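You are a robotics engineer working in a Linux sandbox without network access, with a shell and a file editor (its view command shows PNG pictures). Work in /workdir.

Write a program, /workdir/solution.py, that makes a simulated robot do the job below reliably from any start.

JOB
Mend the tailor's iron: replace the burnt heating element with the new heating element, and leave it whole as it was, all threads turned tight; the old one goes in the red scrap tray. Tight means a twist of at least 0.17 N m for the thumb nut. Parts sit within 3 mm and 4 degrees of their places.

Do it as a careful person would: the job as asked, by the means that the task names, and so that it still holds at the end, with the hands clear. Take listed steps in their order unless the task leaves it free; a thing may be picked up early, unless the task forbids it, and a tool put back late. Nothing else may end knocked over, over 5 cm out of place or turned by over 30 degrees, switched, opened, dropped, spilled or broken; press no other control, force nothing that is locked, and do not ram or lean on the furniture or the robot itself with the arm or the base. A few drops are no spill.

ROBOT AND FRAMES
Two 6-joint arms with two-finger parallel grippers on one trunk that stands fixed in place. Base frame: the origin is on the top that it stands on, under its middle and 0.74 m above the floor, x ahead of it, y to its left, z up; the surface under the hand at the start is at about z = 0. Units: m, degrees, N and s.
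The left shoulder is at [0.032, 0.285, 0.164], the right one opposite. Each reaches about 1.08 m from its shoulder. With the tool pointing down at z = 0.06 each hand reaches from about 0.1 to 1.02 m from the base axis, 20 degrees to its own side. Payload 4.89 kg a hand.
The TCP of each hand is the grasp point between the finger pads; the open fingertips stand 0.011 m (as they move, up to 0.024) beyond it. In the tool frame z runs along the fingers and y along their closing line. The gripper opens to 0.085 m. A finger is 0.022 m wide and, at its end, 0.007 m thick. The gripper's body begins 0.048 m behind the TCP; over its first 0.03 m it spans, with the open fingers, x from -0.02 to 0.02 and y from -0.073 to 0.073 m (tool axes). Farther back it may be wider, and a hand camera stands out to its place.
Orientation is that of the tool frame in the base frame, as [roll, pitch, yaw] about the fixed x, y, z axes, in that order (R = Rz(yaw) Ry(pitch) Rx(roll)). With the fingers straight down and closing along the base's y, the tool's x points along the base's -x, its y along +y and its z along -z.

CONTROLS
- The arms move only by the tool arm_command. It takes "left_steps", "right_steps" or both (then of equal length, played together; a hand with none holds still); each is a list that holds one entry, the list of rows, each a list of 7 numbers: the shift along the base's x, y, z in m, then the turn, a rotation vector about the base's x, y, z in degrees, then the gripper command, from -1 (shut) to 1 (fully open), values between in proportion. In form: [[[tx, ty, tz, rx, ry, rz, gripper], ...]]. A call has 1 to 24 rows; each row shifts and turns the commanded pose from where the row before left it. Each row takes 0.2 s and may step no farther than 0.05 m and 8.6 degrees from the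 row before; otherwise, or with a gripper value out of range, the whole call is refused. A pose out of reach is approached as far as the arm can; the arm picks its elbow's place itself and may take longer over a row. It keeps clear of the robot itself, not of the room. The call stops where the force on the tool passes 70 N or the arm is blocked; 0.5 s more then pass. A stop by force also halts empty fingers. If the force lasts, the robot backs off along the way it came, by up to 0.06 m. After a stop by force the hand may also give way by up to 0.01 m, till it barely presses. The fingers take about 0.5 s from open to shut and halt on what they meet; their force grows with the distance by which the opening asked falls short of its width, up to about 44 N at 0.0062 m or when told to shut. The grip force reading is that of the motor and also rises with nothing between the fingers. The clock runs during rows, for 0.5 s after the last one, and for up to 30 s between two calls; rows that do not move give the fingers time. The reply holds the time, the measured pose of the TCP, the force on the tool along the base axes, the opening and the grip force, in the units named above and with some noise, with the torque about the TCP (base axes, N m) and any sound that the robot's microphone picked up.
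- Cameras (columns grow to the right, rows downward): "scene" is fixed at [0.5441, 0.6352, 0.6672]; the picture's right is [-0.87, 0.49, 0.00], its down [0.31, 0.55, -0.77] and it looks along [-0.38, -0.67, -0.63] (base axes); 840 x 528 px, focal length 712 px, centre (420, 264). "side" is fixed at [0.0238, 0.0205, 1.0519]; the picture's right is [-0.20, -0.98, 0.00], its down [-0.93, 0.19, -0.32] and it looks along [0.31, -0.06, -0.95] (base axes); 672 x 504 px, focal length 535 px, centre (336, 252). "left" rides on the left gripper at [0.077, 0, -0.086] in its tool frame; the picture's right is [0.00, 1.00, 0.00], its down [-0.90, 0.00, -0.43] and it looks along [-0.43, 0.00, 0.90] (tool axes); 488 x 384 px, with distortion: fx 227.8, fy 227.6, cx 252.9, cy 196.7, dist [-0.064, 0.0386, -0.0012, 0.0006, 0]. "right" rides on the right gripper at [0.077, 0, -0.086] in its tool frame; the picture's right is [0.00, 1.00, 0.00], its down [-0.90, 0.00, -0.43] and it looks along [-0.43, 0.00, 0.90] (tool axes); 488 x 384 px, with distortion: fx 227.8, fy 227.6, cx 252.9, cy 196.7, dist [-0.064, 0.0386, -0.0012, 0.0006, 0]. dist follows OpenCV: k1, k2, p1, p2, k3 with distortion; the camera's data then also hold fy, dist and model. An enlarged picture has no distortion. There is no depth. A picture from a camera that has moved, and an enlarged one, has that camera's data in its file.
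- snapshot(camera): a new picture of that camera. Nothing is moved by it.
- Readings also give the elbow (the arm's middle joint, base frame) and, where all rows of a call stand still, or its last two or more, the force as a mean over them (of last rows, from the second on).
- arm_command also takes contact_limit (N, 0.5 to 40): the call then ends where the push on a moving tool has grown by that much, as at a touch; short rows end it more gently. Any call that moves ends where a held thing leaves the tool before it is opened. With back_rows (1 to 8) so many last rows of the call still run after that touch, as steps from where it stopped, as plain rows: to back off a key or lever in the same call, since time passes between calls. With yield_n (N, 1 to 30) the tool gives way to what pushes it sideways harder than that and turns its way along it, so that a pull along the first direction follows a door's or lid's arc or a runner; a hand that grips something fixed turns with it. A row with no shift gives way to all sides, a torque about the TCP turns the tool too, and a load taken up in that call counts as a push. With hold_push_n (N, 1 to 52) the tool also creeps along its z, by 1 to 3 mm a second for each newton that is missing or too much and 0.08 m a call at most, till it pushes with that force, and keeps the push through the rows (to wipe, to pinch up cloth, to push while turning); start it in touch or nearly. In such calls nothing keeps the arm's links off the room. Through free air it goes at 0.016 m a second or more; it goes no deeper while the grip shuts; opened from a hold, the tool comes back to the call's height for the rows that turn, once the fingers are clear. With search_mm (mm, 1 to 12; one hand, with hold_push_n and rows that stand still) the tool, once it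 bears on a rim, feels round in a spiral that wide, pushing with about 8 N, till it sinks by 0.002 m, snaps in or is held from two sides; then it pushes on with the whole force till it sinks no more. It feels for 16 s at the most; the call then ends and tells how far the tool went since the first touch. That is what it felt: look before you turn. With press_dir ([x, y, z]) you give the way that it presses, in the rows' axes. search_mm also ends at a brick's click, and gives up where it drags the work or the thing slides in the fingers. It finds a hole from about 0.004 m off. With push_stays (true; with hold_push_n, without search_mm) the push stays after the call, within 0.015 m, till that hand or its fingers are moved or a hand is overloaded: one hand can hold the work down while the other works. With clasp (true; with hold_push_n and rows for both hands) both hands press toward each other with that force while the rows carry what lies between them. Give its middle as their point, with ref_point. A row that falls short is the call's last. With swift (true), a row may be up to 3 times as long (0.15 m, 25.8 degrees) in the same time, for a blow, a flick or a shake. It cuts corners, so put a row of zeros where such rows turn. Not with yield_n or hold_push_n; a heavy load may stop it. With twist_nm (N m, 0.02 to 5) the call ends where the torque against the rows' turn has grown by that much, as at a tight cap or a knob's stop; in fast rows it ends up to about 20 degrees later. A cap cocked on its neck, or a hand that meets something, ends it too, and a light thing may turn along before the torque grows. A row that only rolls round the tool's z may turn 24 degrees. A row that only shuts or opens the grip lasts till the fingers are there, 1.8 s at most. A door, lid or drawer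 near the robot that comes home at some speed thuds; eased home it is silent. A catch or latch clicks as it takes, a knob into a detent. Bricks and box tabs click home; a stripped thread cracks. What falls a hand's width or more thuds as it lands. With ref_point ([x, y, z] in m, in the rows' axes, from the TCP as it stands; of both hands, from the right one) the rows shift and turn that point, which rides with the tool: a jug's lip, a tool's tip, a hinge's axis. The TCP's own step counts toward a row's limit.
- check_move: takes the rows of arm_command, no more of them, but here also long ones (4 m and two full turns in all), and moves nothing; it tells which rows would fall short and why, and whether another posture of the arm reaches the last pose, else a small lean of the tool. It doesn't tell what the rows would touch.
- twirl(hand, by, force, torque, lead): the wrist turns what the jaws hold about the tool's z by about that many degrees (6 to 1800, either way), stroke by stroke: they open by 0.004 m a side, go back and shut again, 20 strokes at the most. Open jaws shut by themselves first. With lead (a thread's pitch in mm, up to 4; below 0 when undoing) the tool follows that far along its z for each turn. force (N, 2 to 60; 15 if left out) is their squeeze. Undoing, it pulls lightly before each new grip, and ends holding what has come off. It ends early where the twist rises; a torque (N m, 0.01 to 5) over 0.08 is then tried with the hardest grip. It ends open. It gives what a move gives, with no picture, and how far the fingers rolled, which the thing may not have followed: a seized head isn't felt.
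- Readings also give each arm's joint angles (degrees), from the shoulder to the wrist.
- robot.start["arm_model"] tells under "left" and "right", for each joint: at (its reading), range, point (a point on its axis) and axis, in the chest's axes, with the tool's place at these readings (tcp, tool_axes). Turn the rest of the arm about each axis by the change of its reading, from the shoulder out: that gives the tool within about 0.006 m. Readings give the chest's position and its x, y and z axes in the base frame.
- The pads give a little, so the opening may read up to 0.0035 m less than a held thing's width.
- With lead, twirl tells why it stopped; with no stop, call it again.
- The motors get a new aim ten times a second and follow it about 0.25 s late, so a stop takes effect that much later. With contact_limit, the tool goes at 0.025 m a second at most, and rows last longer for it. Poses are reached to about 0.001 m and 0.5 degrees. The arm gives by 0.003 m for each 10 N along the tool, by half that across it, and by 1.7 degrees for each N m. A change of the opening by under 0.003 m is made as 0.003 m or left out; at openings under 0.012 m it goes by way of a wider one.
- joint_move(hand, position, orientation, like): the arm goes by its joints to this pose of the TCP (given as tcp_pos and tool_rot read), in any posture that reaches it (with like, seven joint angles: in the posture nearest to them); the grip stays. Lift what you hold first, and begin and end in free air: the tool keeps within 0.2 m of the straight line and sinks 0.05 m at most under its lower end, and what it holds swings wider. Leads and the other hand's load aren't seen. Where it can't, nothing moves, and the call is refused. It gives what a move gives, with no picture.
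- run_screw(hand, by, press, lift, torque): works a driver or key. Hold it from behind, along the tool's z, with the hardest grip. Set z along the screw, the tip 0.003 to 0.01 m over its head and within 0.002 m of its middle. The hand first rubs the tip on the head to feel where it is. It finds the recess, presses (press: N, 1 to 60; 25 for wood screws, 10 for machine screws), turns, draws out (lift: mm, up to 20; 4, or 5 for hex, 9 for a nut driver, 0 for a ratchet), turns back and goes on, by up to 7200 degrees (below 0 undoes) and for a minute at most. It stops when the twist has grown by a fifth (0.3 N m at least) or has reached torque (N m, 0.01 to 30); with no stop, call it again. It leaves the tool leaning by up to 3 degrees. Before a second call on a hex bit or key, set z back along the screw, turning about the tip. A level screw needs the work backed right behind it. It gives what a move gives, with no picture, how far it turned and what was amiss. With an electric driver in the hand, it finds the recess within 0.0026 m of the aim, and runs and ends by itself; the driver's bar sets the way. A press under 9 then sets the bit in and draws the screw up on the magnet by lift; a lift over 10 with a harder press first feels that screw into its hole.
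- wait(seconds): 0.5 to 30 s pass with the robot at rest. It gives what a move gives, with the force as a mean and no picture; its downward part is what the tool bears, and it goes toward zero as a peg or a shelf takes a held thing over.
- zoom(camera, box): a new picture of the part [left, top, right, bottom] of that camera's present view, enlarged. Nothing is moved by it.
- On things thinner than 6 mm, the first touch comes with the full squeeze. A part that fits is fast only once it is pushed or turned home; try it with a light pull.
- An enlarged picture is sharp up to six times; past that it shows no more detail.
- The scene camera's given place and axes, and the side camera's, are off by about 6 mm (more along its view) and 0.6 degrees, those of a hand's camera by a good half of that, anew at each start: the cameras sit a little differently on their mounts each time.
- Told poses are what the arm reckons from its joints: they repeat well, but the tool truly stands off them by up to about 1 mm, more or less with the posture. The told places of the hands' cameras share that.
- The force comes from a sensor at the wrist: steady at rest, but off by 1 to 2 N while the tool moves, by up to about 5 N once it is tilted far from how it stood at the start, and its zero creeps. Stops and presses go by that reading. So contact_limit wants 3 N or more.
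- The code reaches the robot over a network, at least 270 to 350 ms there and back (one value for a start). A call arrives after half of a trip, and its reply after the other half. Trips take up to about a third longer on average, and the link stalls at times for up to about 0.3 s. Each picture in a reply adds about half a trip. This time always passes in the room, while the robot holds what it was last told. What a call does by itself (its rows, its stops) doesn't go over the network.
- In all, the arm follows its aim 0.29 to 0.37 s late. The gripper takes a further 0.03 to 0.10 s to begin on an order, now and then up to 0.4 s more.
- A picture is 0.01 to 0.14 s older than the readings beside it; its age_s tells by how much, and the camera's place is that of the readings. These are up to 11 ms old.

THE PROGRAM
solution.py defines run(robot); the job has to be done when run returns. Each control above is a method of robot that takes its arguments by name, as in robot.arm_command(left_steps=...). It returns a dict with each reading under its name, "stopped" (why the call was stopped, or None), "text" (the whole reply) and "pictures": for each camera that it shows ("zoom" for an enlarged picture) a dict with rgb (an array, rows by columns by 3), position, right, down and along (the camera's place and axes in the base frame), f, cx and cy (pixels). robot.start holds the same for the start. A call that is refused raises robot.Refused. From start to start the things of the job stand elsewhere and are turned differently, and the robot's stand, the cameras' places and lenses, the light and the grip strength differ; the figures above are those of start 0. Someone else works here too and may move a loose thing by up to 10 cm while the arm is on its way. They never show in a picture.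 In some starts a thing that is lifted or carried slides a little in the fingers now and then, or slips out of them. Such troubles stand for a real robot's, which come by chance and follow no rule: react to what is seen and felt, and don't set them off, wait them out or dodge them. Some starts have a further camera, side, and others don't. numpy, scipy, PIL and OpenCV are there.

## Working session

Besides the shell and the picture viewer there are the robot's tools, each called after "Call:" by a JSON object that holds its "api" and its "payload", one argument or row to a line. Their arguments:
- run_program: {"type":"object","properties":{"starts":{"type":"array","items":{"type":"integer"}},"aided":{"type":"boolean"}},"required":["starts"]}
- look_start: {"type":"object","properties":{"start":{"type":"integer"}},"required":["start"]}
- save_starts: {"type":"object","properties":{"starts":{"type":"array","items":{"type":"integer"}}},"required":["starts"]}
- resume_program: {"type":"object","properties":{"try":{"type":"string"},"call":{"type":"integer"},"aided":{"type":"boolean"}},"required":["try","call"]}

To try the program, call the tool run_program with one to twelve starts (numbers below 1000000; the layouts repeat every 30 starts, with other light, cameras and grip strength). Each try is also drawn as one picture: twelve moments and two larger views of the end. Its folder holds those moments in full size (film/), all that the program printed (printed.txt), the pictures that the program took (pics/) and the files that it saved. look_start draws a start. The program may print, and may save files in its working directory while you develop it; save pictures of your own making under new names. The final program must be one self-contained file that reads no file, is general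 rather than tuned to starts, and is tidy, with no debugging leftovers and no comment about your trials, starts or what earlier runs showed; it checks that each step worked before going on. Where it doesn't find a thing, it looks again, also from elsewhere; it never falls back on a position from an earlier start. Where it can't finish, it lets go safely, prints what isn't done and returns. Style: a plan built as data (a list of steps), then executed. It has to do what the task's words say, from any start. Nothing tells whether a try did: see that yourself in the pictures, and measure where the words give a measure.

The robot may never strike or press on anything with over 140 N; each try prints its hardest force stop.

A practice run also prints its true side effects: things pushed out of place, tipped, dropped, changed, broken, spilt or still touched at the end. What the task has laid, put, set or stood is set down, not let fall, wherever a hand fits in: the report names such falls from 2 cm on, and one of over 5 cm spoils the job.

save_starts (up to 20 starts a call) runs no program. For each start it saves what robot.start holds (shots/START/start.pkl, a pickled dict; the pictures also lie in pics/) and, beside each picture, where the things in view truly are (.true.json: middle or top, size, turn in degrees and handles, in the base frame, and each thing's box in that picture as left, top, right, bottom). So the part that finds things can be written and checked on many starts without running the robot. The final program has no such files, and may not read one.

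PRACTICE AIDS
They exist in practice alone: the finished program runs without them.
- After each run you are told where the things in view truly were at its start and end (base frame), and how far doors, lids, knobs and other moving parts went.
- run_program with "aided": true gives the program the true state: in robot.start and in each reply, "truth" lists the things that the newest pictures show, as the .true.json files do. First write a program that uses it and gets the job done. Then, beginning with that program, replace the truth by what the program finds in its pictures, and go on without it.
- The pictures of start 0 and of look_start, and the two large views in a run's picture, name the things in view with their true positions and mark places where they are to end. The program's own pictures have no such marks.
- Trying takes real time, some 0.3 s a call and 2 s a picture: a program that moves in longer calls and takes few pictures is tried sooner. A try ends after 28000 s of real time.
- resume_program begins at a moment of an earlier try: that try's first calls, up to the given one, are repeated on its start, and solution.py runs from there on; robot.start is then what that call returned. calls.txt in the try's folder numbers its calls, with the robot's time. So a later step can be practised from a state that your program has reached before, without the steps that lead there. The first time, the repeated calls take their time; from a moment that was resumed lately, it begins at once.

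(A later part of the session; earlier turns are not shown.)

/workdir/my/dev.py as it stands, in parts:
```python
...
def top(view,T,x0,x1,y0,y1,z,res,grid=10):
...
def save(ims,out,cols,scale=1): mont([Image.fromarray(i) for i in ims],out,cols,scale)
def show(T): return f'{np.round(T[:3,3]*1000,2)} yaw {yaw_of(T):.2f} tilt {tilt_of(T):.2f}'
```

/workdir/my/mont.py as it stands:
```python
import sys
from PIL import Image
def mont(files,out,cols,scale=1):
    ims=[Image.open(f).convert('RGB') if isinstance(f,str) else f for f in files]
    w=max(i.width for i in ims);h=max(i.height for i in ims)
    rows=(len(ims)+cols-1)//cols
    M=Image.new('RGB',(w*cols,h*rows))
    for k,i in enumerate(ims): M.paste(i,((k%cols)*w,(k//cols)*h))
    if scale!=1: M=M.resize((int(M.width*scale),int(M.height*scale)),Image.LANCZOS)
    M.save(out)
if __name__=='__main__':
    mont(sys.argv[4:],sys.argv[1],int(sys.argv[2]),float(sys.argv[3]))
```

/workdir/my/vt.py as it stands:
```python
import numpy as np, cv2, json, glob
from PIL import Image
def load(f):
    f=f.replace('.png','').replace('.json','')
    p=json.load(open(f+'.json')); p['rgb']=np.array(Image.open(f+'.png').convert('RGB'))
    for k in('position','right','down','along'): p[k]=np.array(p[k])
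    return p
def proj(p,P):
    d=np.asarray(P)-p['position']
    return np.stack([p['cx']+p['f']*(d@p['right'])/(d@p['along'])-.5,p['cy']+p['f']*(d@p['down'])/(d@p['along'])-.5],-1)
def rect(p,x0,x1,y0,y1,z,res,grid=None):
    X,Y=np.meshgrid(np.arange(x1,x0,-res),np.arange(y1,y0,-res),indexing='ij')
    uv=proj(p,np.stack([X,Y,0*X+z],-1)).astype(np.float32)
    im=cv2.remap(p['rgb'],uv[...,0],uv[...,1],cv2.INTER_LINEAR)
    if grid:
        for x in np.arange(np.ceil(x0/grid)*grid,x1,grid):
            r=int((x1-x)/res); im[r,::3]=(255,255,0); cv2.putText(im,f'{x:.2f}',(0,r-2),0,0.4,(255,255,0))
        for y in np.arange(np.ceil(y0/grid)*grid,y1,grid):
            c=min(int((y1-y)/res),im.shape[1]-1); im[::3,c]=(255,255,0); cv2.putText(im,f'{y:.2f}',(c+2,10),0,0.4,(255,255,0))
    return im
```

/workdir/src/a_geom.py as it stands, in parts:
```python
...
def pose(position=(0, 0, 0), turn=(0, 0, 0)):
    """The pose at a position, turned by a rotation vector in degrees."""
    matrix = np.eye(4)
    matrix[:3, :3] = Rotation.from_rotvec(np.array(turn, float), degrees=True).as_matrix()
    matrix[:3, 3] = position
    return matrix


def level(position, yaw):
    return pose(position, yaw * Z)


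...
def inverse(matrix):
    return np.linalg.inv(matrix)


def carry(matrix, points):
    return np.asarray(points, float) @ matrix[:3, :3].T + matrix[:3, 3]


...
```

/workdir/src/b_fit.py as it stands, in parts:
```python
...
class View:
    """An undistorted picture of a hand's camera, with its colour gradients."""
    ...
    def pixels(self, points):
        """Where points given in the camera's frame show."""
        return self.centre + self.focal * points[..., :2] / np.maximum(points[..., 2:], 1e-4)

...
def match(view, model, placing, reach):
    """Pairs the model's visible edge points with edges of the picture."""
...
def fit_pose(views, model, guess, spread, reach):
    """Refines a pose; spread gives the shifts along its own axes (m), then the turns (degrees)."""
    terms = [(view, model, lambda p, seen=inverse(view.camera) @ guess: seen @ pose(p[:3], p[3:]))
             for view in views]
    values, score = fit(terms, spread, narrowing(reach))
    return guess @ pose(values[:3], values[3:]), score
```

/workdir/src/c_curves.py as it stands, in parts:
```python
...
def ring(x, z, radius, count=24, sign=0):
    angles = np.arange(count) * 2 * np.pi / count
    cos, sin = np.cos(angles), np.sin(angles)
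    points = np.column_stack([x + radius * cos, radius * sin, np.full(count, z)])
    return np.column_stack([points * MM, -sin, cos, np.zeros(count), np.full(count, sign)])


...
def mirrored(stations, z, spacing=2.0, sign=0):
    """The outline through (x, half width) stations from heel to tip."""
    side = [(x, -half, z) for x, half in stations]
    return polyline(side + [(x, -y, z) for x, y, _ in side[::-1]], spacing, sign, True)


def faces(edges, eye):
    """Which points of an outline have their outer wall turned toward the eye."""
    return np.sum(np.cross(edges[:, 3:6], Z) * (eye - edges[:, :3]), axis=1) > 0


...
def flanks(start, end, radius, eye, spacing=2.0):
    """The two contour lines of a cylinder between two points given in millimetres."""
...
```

View /tmp/a.png

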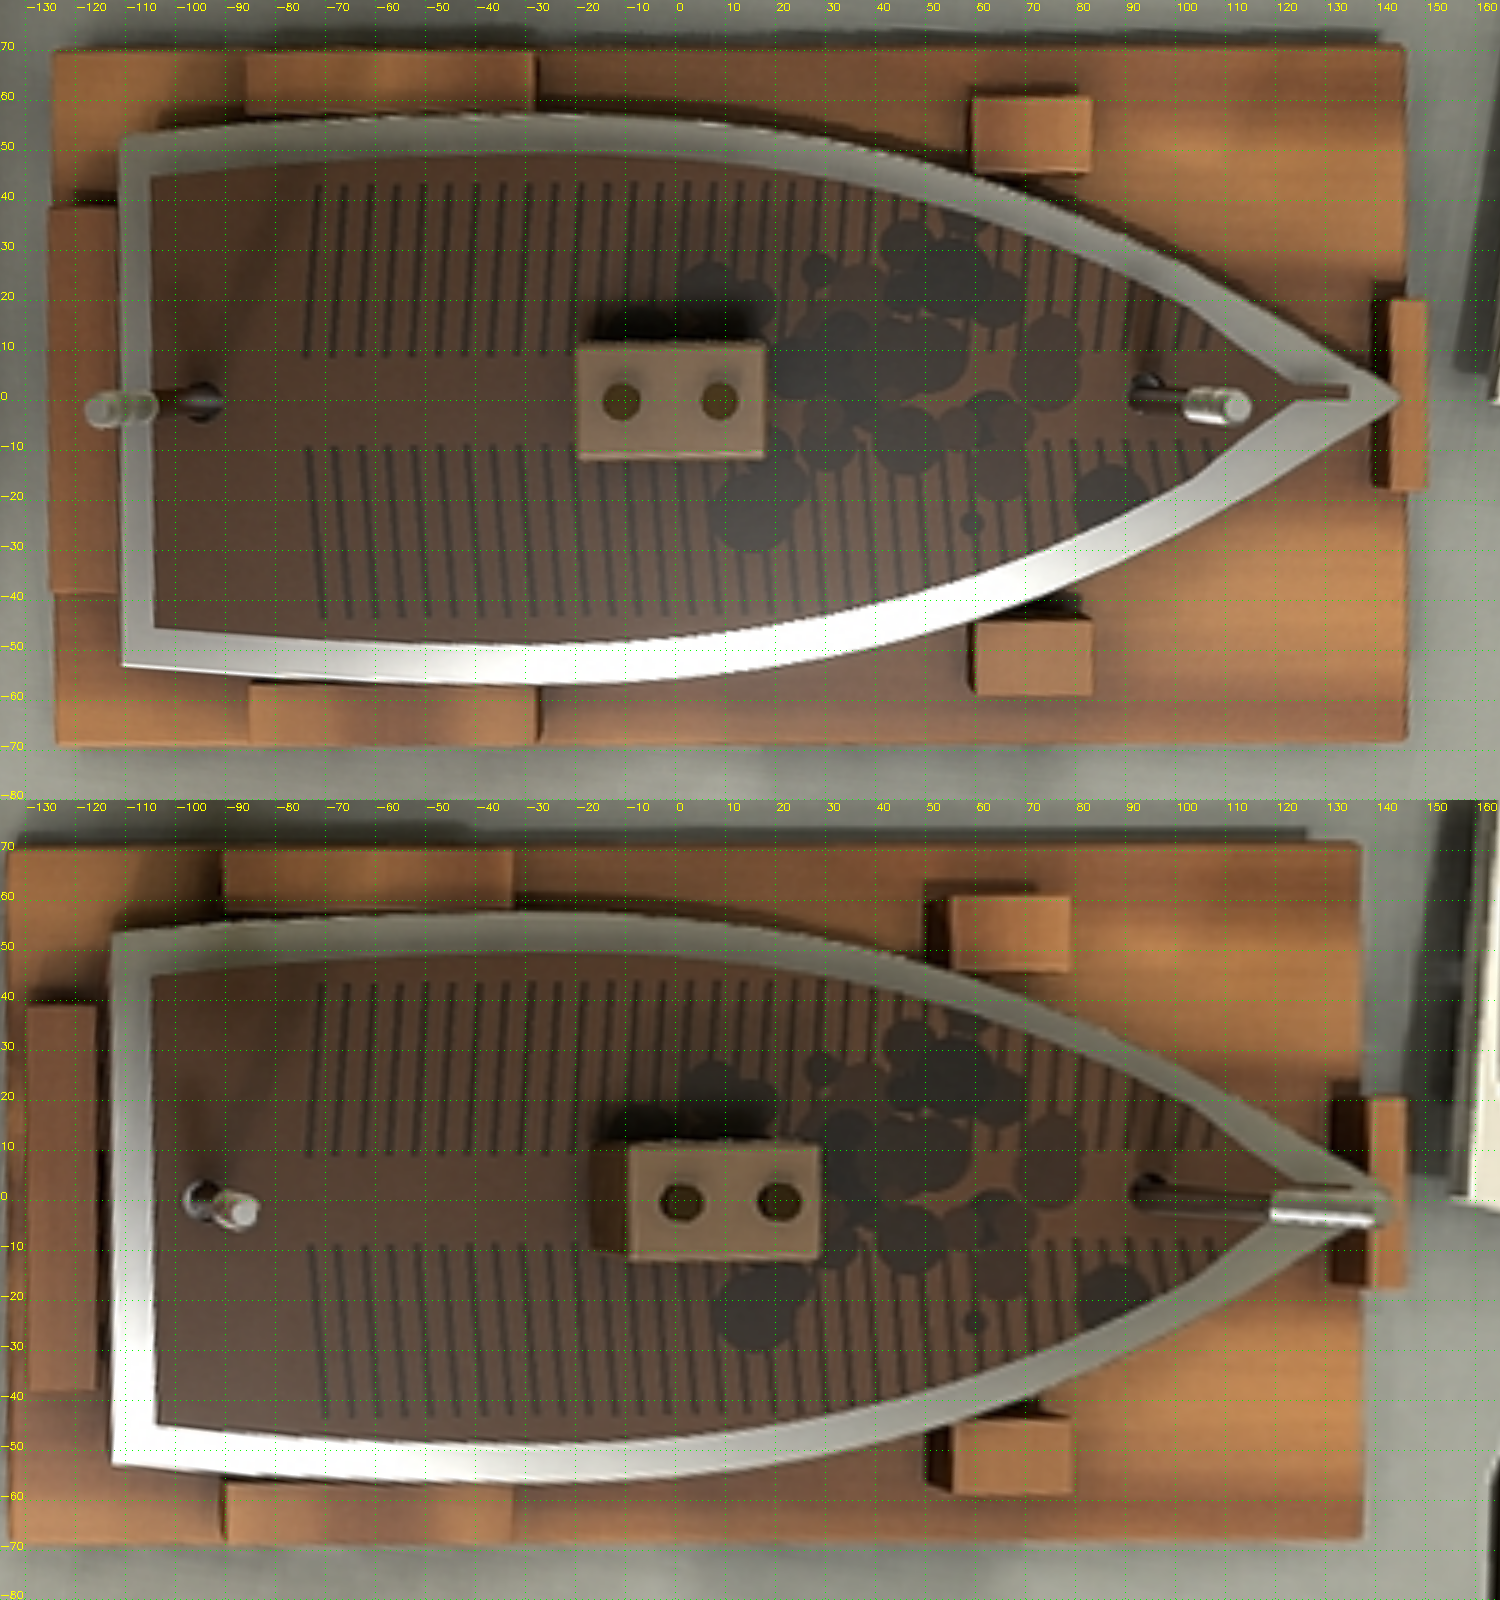

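```bash
cd /workdir/my; cat > ext2.py <<'E'
from dev import *
p=np.load('g0fix.npy'); fix=pose(p[:3],p[3:6]); I=np.load('g0I.npy')
V={i:View(load(f'../data/g0/{i}_zoom'),fix) for i in [124,128,143,145,161,163]}
hole=lambda eye: np.vstack([ring(94,62,3.8,16,-1),ring(-94,62,3.8,16,-1)])
H,s=fit_pose([V[161],V[163]],hole,level([.541,.354,-.026],-90),[.004,.004,0,0,0,3],.008); print(show(H),s)
a=top(V[143],I,-140,0,-66,66,62,0.2); b=top(V[145],I,0,160,-66,66,62,0.2)
save([np.hstack([a,b]),top(V[161],H,-140,160,-66,66,62,0.2),top(V[128],I,-140,160,-66,66,62,0.2)],'/tmp/a.png',1)
E
python3 ext2.py; python3 - <<'E'
import json,glob,collections
S=collections.defaultdict(set)
for f in glob.glob('/workdir/shots/*/pics/*.true.json'):
    j=json.load(open(f)); j=j if isinstance(j,list) else j.get('things',j)
    for t in j:
        S[t['name']].add(tuple(t['size']))
for k,v in S.items(): print(k,list(v)[:6])
E
```

```text
[541.06 354.18 -26.  ] yaw -89.91 tilt 0.00 0.0
new heating element [(0.238, 0.098, 0.024)]
iron hood [(0.275, 0.114, 0.099)]
thumb nut [(0.024, 0.024, 0.018)]
red scrap tray inside [(0.144, 0.284)]
leaflet [(0.42, 0.193, 0.265)]
element rest [(0.09, 0.132, 0.014)]
scrap tray [(0.15, 0.29, 0.028)]
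iron soleplate [(0.26, 0.116, 0.062)]
valve weight [(0.028, 0.028, 0.033)]
```

View /tmp/a.png

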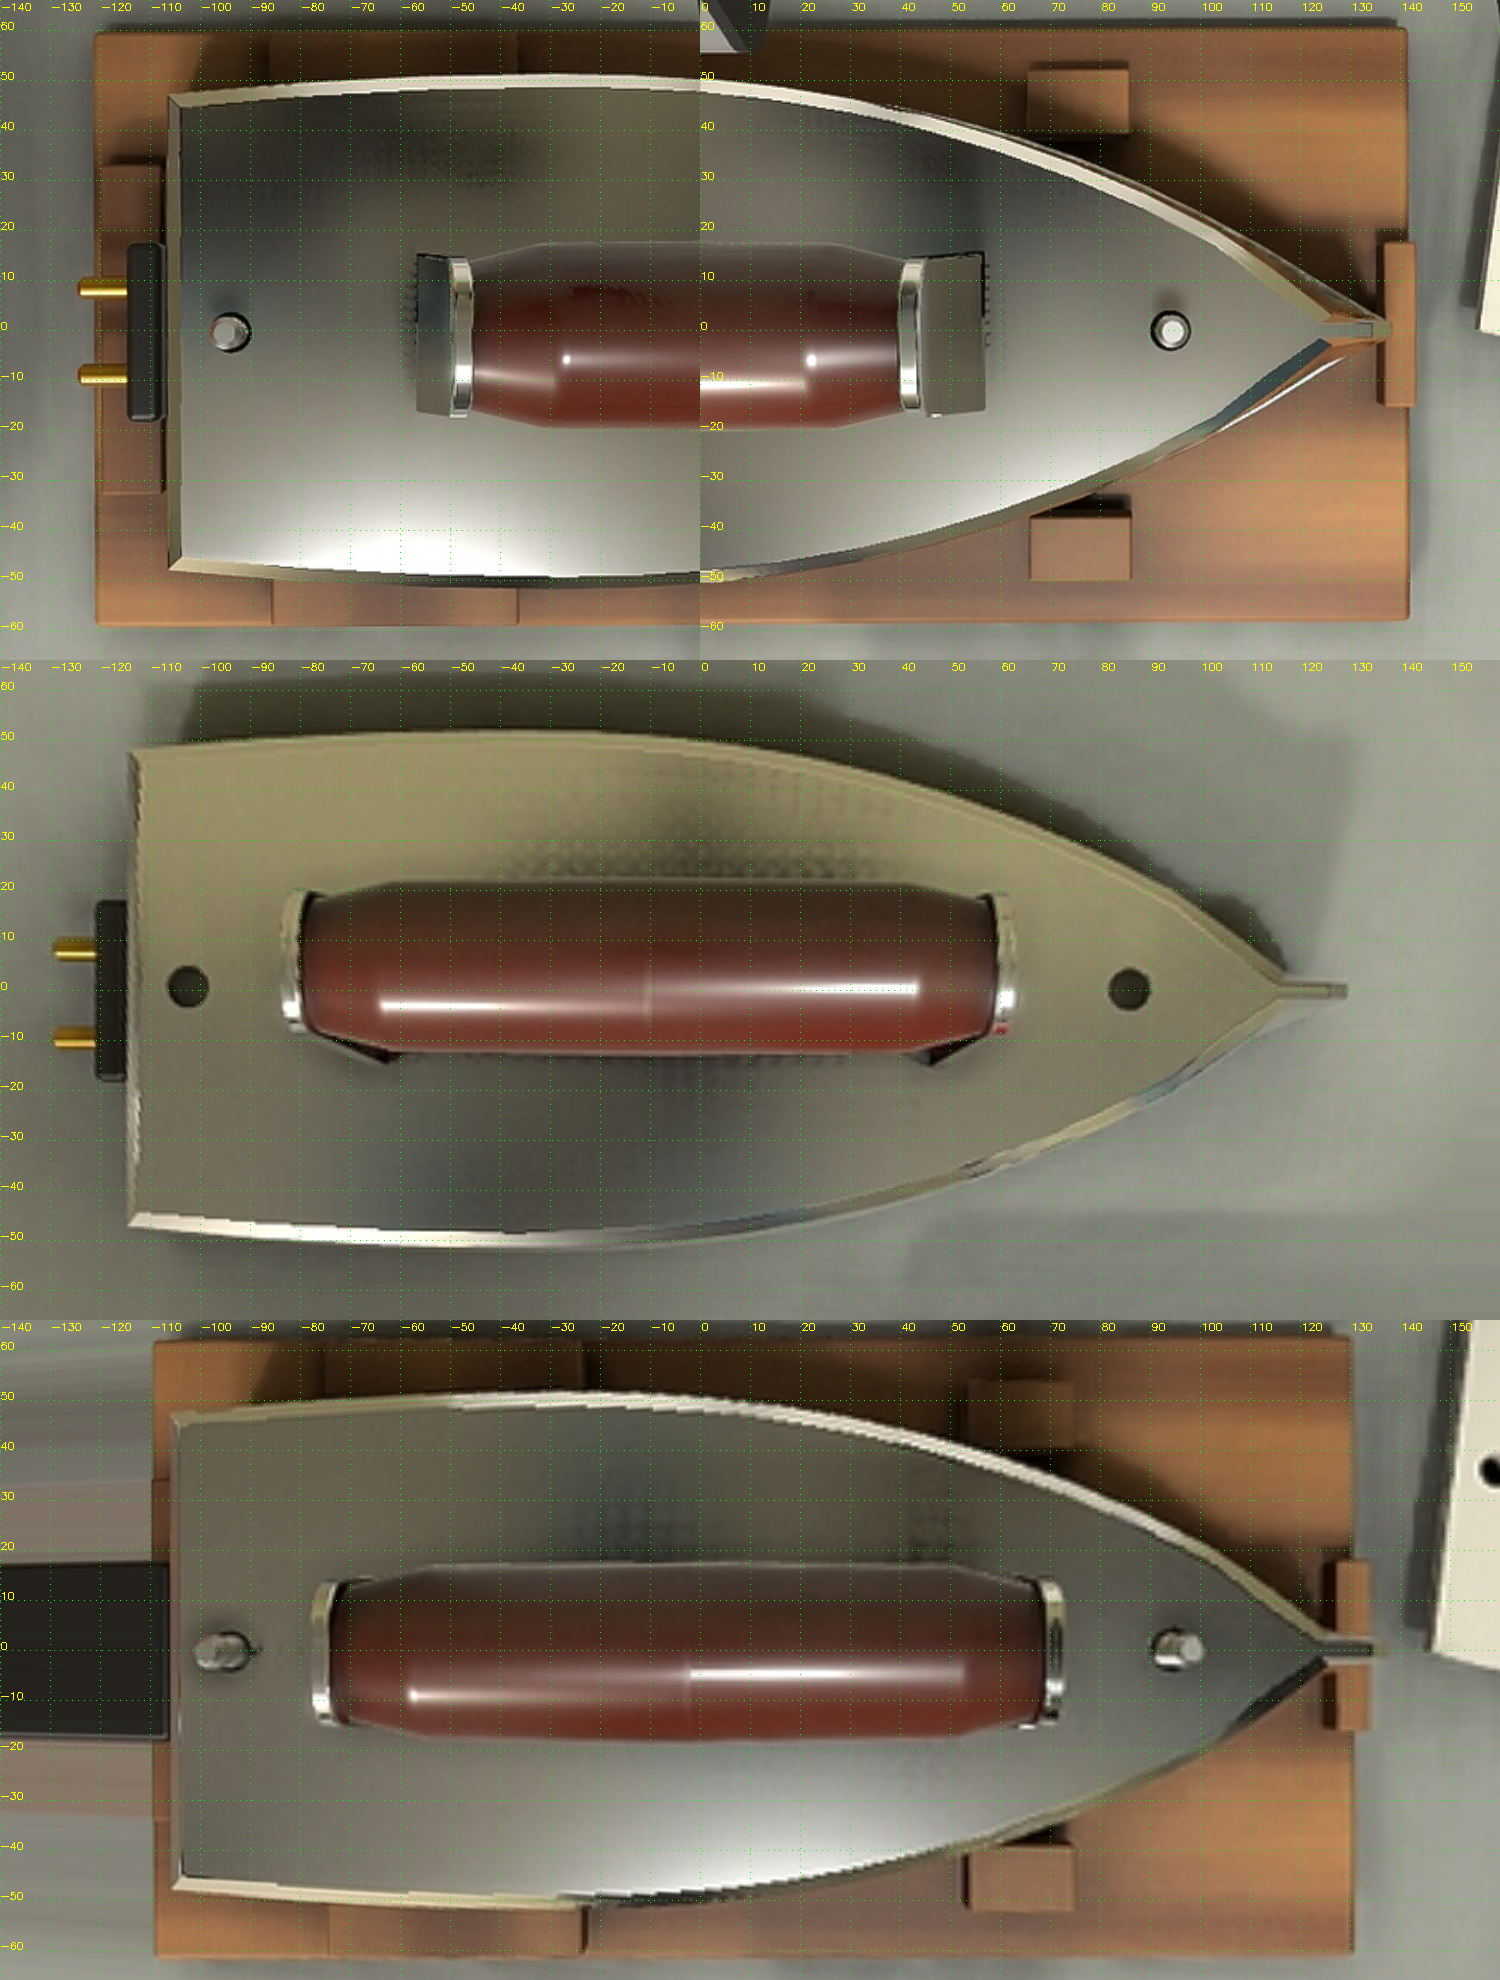

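```bash
cd /workdir/my; cat >> dev.py <<'E'
def offsets(views,model,T,reach=1.5*MM,minm=0.3):
    "per matched point: model xyz(mm), back-projected xy at the model z (mm), view index"
    out=[]
    for k,v in enumerate(views):
        pl=inverse(v.camera)@T
        pts,found,nr,mer=match(v,model,pl,reach)
        if not len(pts): continue
        ok=mer>minm; C=inverse(pl); d=np.column_stack([(found-v.centre)/v.focal,np.ones(len(found))])@C[:3,:3].T
        q=C[:3,3]+d*((pts[:,2]-C[2,3])/d[:,2])[:,None]
        out.append(np.column_stack([pts/MM,q[:,:2]/MM,np.full(len(pts),k)])[ok])
    return np.vstack(out)
E
cat > ext3.py <<'E'
from dev import *
p=np.load('g0fix.npy'); fix=pose(p[:3],p[3:6]); I=np.load('g0I.npy')
V=[View(load(f'../data/g0/{i}_zoom'),fix) for i in [170,172,174,176,178,180,182,185,187]]
st=[(-104.2,44.9),(-80,47),(-55,48.5),(-30,49),(-10,48.5),(10,47),(30,44),(50,39),(70,32.5),(85,26),(103,17),(125,1.5),(134.5,1.5)]
def mk(st,z,sign):
    o=mirrored(st,z,1.0,sign); return lambda eye:o[~faces(o,eye)] if 0 else o
def report(r,xs):
    for x in xs:
        a=r[(abs(r[:,3]-x)<1.5)&(abs(r[:,1])>1.4)&(r[:,0]>r[:,0].min()+.3)]
        pl,mi=a[a[:,1]>0],a[a[:,1]<0]
        if len(pl) and len(mi):
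            f=lambda a: np.polyval(np.polyfit(a[:,3]-x,abs(a[:,4]),1),0) if len(a)>5 else np.median(abs(a[:,4]))
            print(f'{x}:{(f(pl)+f(mi))/2:.2f}({(f(pl)-f(mi))/2:+.2f})',end=' ')
    a=r[r[:,0]<r[:,0].min()+.1]; print('\nheel',np.median(a[:,3]),[round(np.median(a[a[:,5]==k,3]),2) for k in np.unique(a[:,5])])
    a=r[r[:,0]>r[:,0].max()-.1]; print('tip',np.median(a[:,3]))
m=mk(st,29,-1)
T,s=fit_pose(V,m,I,[.001,.001,.002,.5,.5,1],.002); print(show(T),s)
report(offsets(V,m,T),range(-100,135,5))
so=[(-111,53.3),(-80,56),(-55,57.3),(-30,57.8),(-10,57.3),(10,55.6),(30,52.5),(50,47.7),(70,41.5),(85,35.5),(103,27),(125,15),(149,0.5)]
m=mk(so,26,1)
T,s=fit_pose(V,m,I,[.001,.001,.002,.5,.5,1],.002); print(show(T),s)
report(offsets(V,m,T),range(-105,150,5))
V=[View(load(f'../data/g0/{i}_zoom'),fix) for i in [143,145,124,128,130]]
m=mk(st,62,0)
T,s=fit_pose(V,m,I,[.0005,.0005,.0005,.2,.2,.3],.0007); print(show(T),s)
report(offsets(V,m,T,.0008),range(-100,135,5))
E
python3 ext3.py
```

```text
[240.59 -18.04   0.84] yaw -89.75 tilt 0.40 0.8970332246027093
-100:45.35(-0.10) -95:45.84(-0.05) -90:46.25(-0.01) -85:46.71(-0.04) -80:47.13(-0.08) -75:47.46(-0.08) -70:47.72(-0.06) -65:48.01(-0.04) -60:48.22(-0.06) -55:48.54(-0.05) -50:48.65(-0.06) -45:48.79(-0.12) -40:48.85(-0.04) -35:48.93(-0.08) -30:49.03(-0.06) -25:49.02(-0.02) -20:48.97(-0.04) -15:48.83(-0.05) -10:48.60(-0.04) -5:48.27(-0.04) 0:47.98(-0.04) 5:47.51(+0.00) 10:46.91(-0.03) 15:46.30(-0.01) 20:45.49(+0.01) 25:44.60(-0.05) 30:43.65(-0.07) 35:42.60(-0.03) 40:41.47(-0.02) 45:40.28(-0.01) 50:38.80(+0.03) 55:37.34(+0.00) 60:35.80(-0.01) 65:34.03(-0.01) 70:32.25(-0.00) 75:30.33(+0.01) 80:28.20(-0.02) 85:26.08(+0.01) 90:23.78(+0.02) 95:21.23(+0.02) 100:18.70(-0.02) 105:15.51(+0.02) 110:11.52(+0.11) 115:7.80(+0.03) 120:4.30(+0.13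) 125:1.91(+0.23) 130:1.65(+0.17) 
heel -104.19627646727886 [np.float64(-104.23), np.float64(-104.24), np.float64(-104.2), np.float64(-104.88), np.float64(-104.14), np.float64(-104.02), np.float64(-104.12), np.float64(-104.2)]
tip 134.52847139995447
[240.27 -17.29   0.7 ] yaw -90.12 tilt 0.36 0.8733440810189692
-105:54.07(-0.23) -100:54.55(-0.15) -95:54.99(-0.09) -90:55.43(-0.10) -85:55.81(-0.15) -80:56.03(-0.15) -75:56.26(-0.09) -70:56.41(-0.12) -65:56.58(-0.16) -60:56.85(-0.13) -55:57.04(-0.12) -50:57.13(-0.16) -45:57.16(-0.13) -40:57.30(-0.09) -35:57.42(-0.07) -30:57.49(-0.05) -25:57.62(+0.01) -20:57.50(-0.02) -15:57.38(-0.02) -10:57.16(-0.04) -5:56.92(+0.02) 0:56.60(+0.01) 5:56.12(-0.02) 10:55.55(-0.03) 15:54.99(-0.01) 20:54.23(-0.01) 25:53.42(-0.04) 30:52.60(+0.01) 35:51.54(-0.02) 40:50.38(-0.04) 45:49.19(-0.05) 50:47.84(-0.05) 55:46.44(-0.02) 60:44.95(-0.10) 65:43.33(-0.07) 70:41.63(-0.10) 75:39.79(-0.13) 80:37.63(-0.06) 85:35.51(-0.05) 90:33.32(-0.04) 95:30.88(-0.08) 100:28.46(-0.03) 105:25.99(-0.08) 110:23.24(-0.10) 115:20.54(-0.09) 120:17.64(-0.12) 125:14.62(-0.13) 130:11.50(-0.10) 135:8.50(-0.13) 140:5.70(-0.07) 145:2.33(-0.14) 
heel -111.10012756253265 [np.float64(-111.05), np.float64(-111.16), np.float64(-110.97), np.float64(-112.15), np.float64(-110.95), np.float64(-111.16), np.float64(-110.97), np.float64(-111.29)]
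tip 147.04186695462644
[ 2.3979e+02 -1.8120e+01 -1.3000e-01] yaw -90.11 tilt 0.11 0.8343581039655249
-100:45.48(+0.08) -95:45.86(+0.07) -90:46.24(+0.04) -85:46.69(+0.10) -80:47.10(+0.02) -75:47.37(+0.03) -70:47.72(+0.09) -65:48.00(+0.07) -60:48.30(+0.15) -55:48.58(+0.26) -50:48.62(+0.12) -45:48.60(+0.08) -40:48.78(+0.06) -35:49.00(-0.07) -30:49.01(-0.18) -25:48.99(-0.07) -20:48.97(-0.10) -15:48.82(-0.09) -10:48.52(+0.08) -5:48.26(-0.01) 0:47.93(+0.05) 5:47.46(+0.06) 10:46.87(+0.10) 15:46.27(+0.08) 20:45.41(+0.05) 25:44.57(+0.01) 30:43.70(+0.04) 35:42.56(+0.09) 40:41.41(+0.11) 45:40.19(+0.08) 50:38.76(+0.05) 55:37.28(-0.02) 60:35.86(-0.05) 65:34.02(+0.03) 70:32.27(-0.14) 75:30.34(-0.17) 80:28.26(-0.17) 85:26.12(+0.01) 90:23.83(-0.02) 95:21.33(-0.04) 100:18.87(-0.12) 105:15.51(+0.05) 110:11.48(+0.14) 115:7.48(+0.08) 120:4.48(+0.17) 125:1.97(-0.02) 130:1.59(+0.09) 
heel -104.09769538531917 [np.float64(-104.17), np.float64(-103.87), np.float64(-103.99), np.float64(-104.12)]
tip 134.74803311163336
```

```bash
cd /workdir/my
cat > ext4.py <<'E'
from dev import *
p=np.load('g0fix.npy'); fix=pose(p[:3],p[3:6]); I=np.load('g0I.npy')
OUT=[(-104.1,45.0),(-80,47.1),(-55,48.5),(-27,49.05),(-15,48.85),(0,47.95),(15,46.3),(30,43.65),(45,40.25),(60,35.8),(75,30.3),(90,23.8),(103.3,17.2),(115,7.6),(124,1.6),(134.6,1.6)]
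ids=[124,126,128,130,132,135,137,139,141,143,145]
V=[View(load(f'../data/g0/{i}_zoom'),fix) for i in ids]
deck=mirrored(OUT,62,1.0)
def sc(model,T=I,reach=.0004,VV=V):
    ms=[];rs=[]
    for v in VV:
        pl=inverse(v.camera)@T
        pts,found,nr,mer=match(v,model,pl,reach)
        if len(pts):
            r=np.sum((v.pixels(carry(pl,pts))-found)*nr,1); ms.append(np.minimum(3*mer,1)*np.exp(-(r/.5)**2))
    return np.concatenate(ms).mean()
def wid(d,z):
    e=deck[deck[:,0]<.1].copy(); e[:,:3]+=np.cross(e[:,3:6],Z)*d*MM; e[:,2]=z*MM; return e
print('deck',sc(lambda eye:deck))
for z in (62,61,60,59,58,57,56,55):
    print(z,[f'{sc(lambda eye,e=wid(d,z):e):.2f}' for d in (1.5,2,2.25,2.5,2.75,3,3.5,4)])
print('base')
for z in (25,26,27,28,30,32):
    print(z,[f'{sc(lambda eye,e=wid(d,z):e[faces(e,eye)]):.2f}' for d in (6.5,7,7.5,8,8.5,9)])
print('handle')
for z in (109,110,111,112,113):
    print(z,[f'{sc(lambda eye:flanks((-40,0,z),(40,0,z),r,eye)):.2f}' for r in (13,13.5,14,14.5,15)])
save([top(V[9],I,-135,-85,-25,25,z,0.1,5) for z in (44,48,52,56,60)]+[top(V[2],I,-165,-100,-25,25,50,0.13,5)],'/tmp/a.png',3)
E
python3 ext4.py
```

```text
deck 0.5904037065337522
62 ['0.08', '0.24', '0.35', '0.46', '0.49', '0.38', '0.13', '0.08']
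61 ['0.04', '0.09', '0.22', '0.40', '0.58', '0.57', '0.19', '0.07']
60 ['0.08', '0.04', '0.07', '0.19', '0.42', '0.61', '0.40', '0.09']
59 ['0.18', '0.08', '0.06', '0.10', '0.20', '0.38', '0.59', '0.23']
58 ['0.25', '0.16', '0.13', '0.12', '0.14', '0.21', '0.45', '0.44']
57 ['0.24', '0.22', '0.21', '0.18', '0.17', '0.18', '0.27', '0.47']
56 ['0.27', '0.20', '0.22', '0.23', '0.23', '0.21', '0.20', '0.37']
55 ['0.31', '0.20', '0.18', '0.19', '0.24', '0.26', '0.20', '0.30']
base
25 ['0.16', '0.53', '0.52', '0.29', '0.29', '0.58']
26 ['0.13', '0.42', '0.56', '0.34', '0.26', '0.51']
27 ['0.13', '0.30', '0.56', '0.37', '0.26', '0.42']
28 ['0.17', '0.22', '0.53', '0.44', '0.29', '0.35']
30 ['0.17', '0.15', '0.39', '0.52', '0.39', '0.30']
32 ['0.21', '0.17', '0.24', '0.44', '0.46', '0.33']
handle
109 ['0.26', '0.39', '0.29', '0.30', '0.25']
110 ['0.33', '0.42', '0.27', '0.33', '0.21']
111 ['0.42', '0.37', '0.25', '0.36', '0.18']
112 ['0.43', '0.30', '0.27', '0.36', '0.15']
113 ['0.34', '0.29', '0.32', '0.32', '0.15']
```

```bash
cd /workdir; python3 my/mont.py /tmp/b.png 4 0.9 data/g0/{126,130,132,137,139,141,163,165}_zoom.png
```

```text
(no output)
```

View /tmp/b.png

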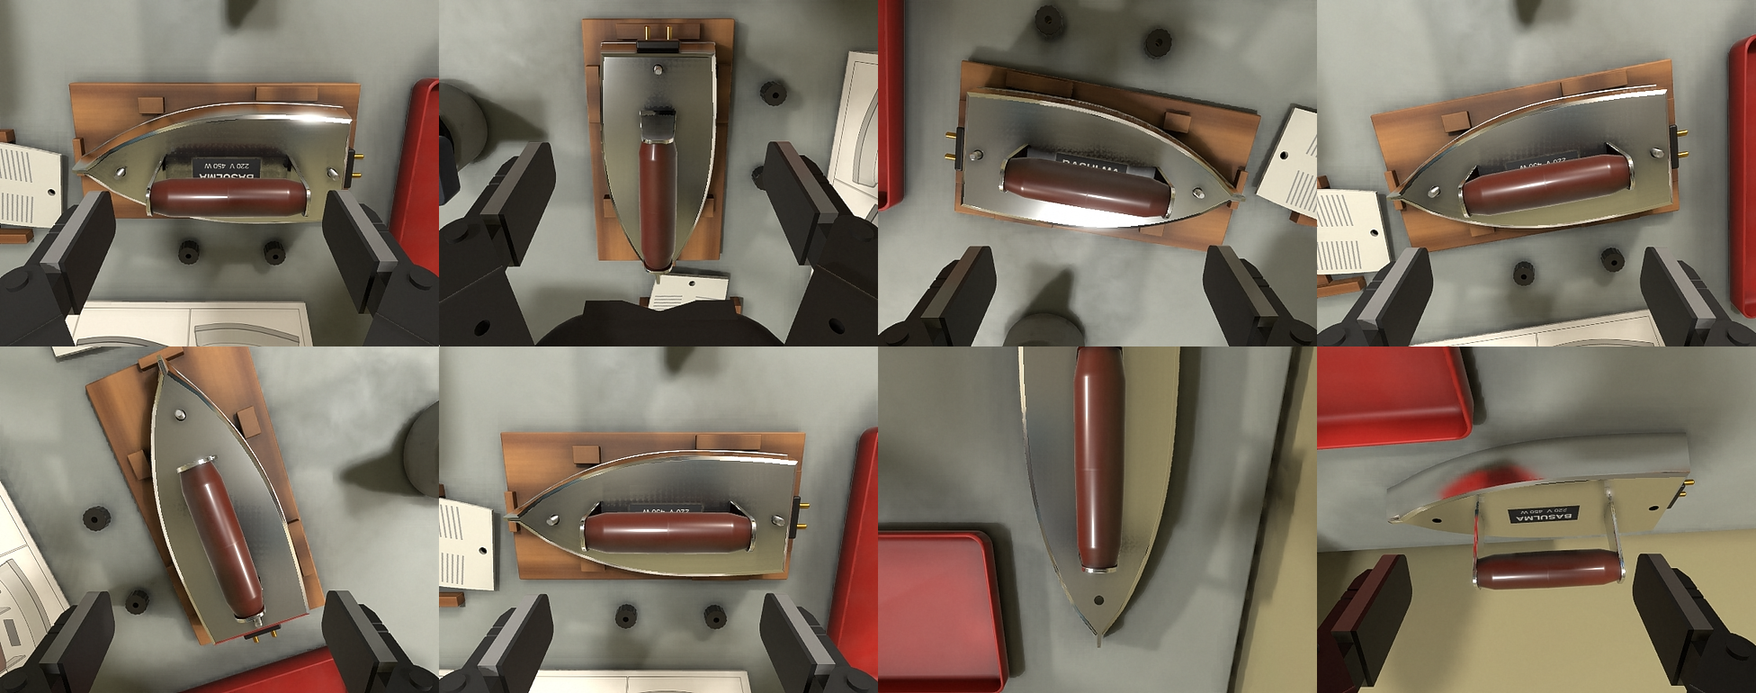

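```bash
cd /workdir/my; cat > ext5.py <<'E'
from dev import *
p=np.load('g0fix.npy'); fix=pose(p[:3],p[3:6]); I=np.load('g0I.npy')
L=lambda i:View(load(f'../data/g0/{i}_zoom'),fix)
def side(view,T,x0,x1,z0,z1,y,res,grid=10):
    R=T@pose(turn=90*X)
    return top(view,R,x0,x1,z0,z1,-y,res,grid)
ims=[top(L(i),I,-135,-95,-25,25,50,0.1,5) for i in (143,130,124,126)]+[top(L(i),I,-25,25,-25,25,49,0.1,5) for i in (170,176,172,178)]
save(ims,'/tmp/a.png',4,0.8)
E
python3 ext5.py
```

```text
(no output)
```

View /tmp/a.png

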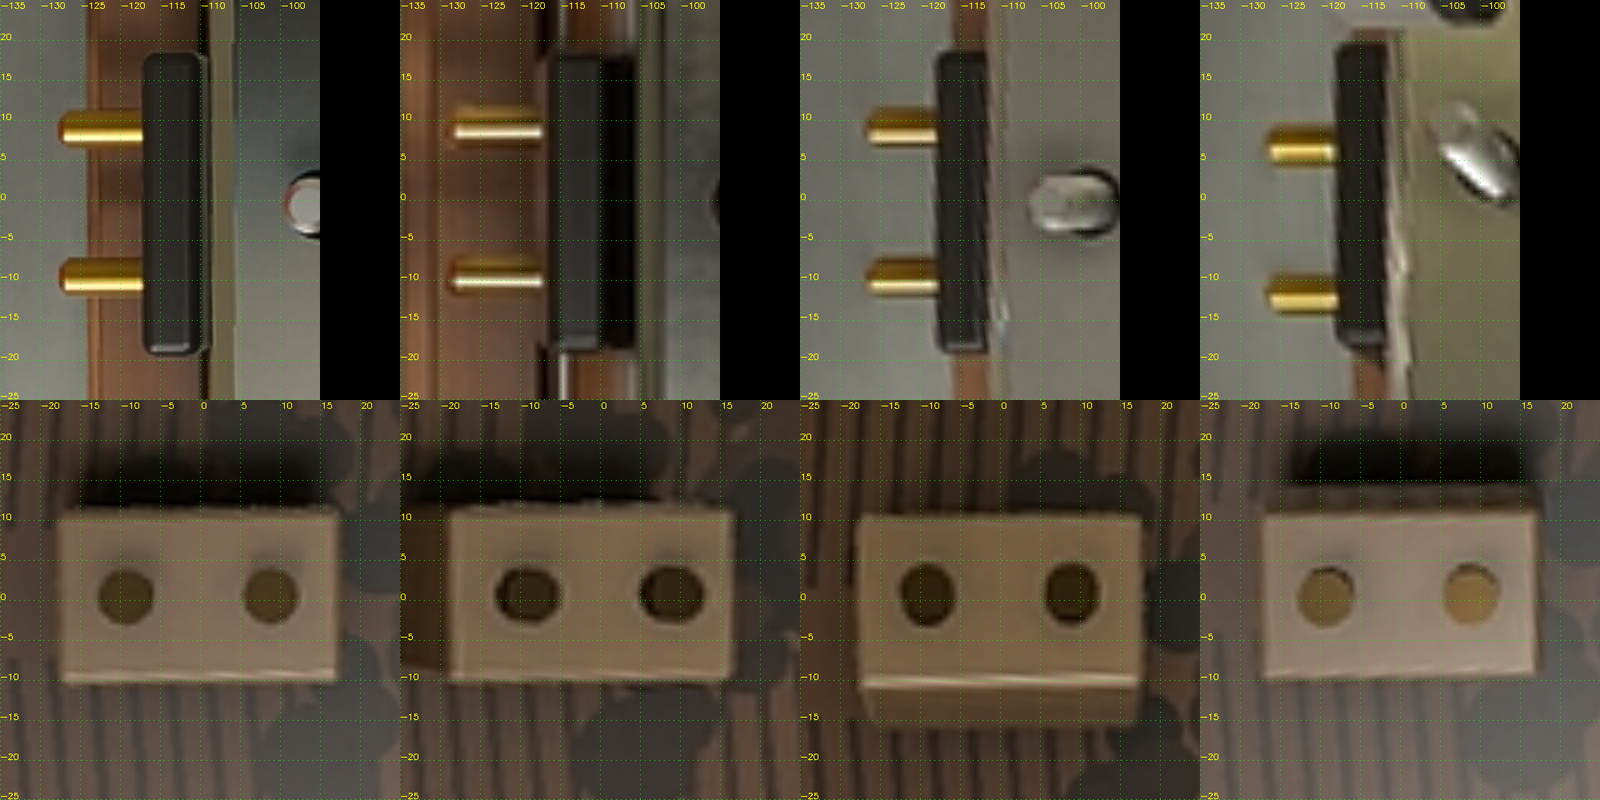

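```bash
cd /workdir; ls shots/0/pics; python3 my/mont.py /tmp/a.png 8 0.45 $(for i in $(seq 0 31); do ls shots/$i/pics/*right.png; done)
```

```text
000_left.json
000_left.png
000_left.true.json
000_right.json
000_right.png
000_right.true.json
000_scene.json
000_scene.png
000_scene.true.json
000_side.json
000_side.png
000_side.true.json
```

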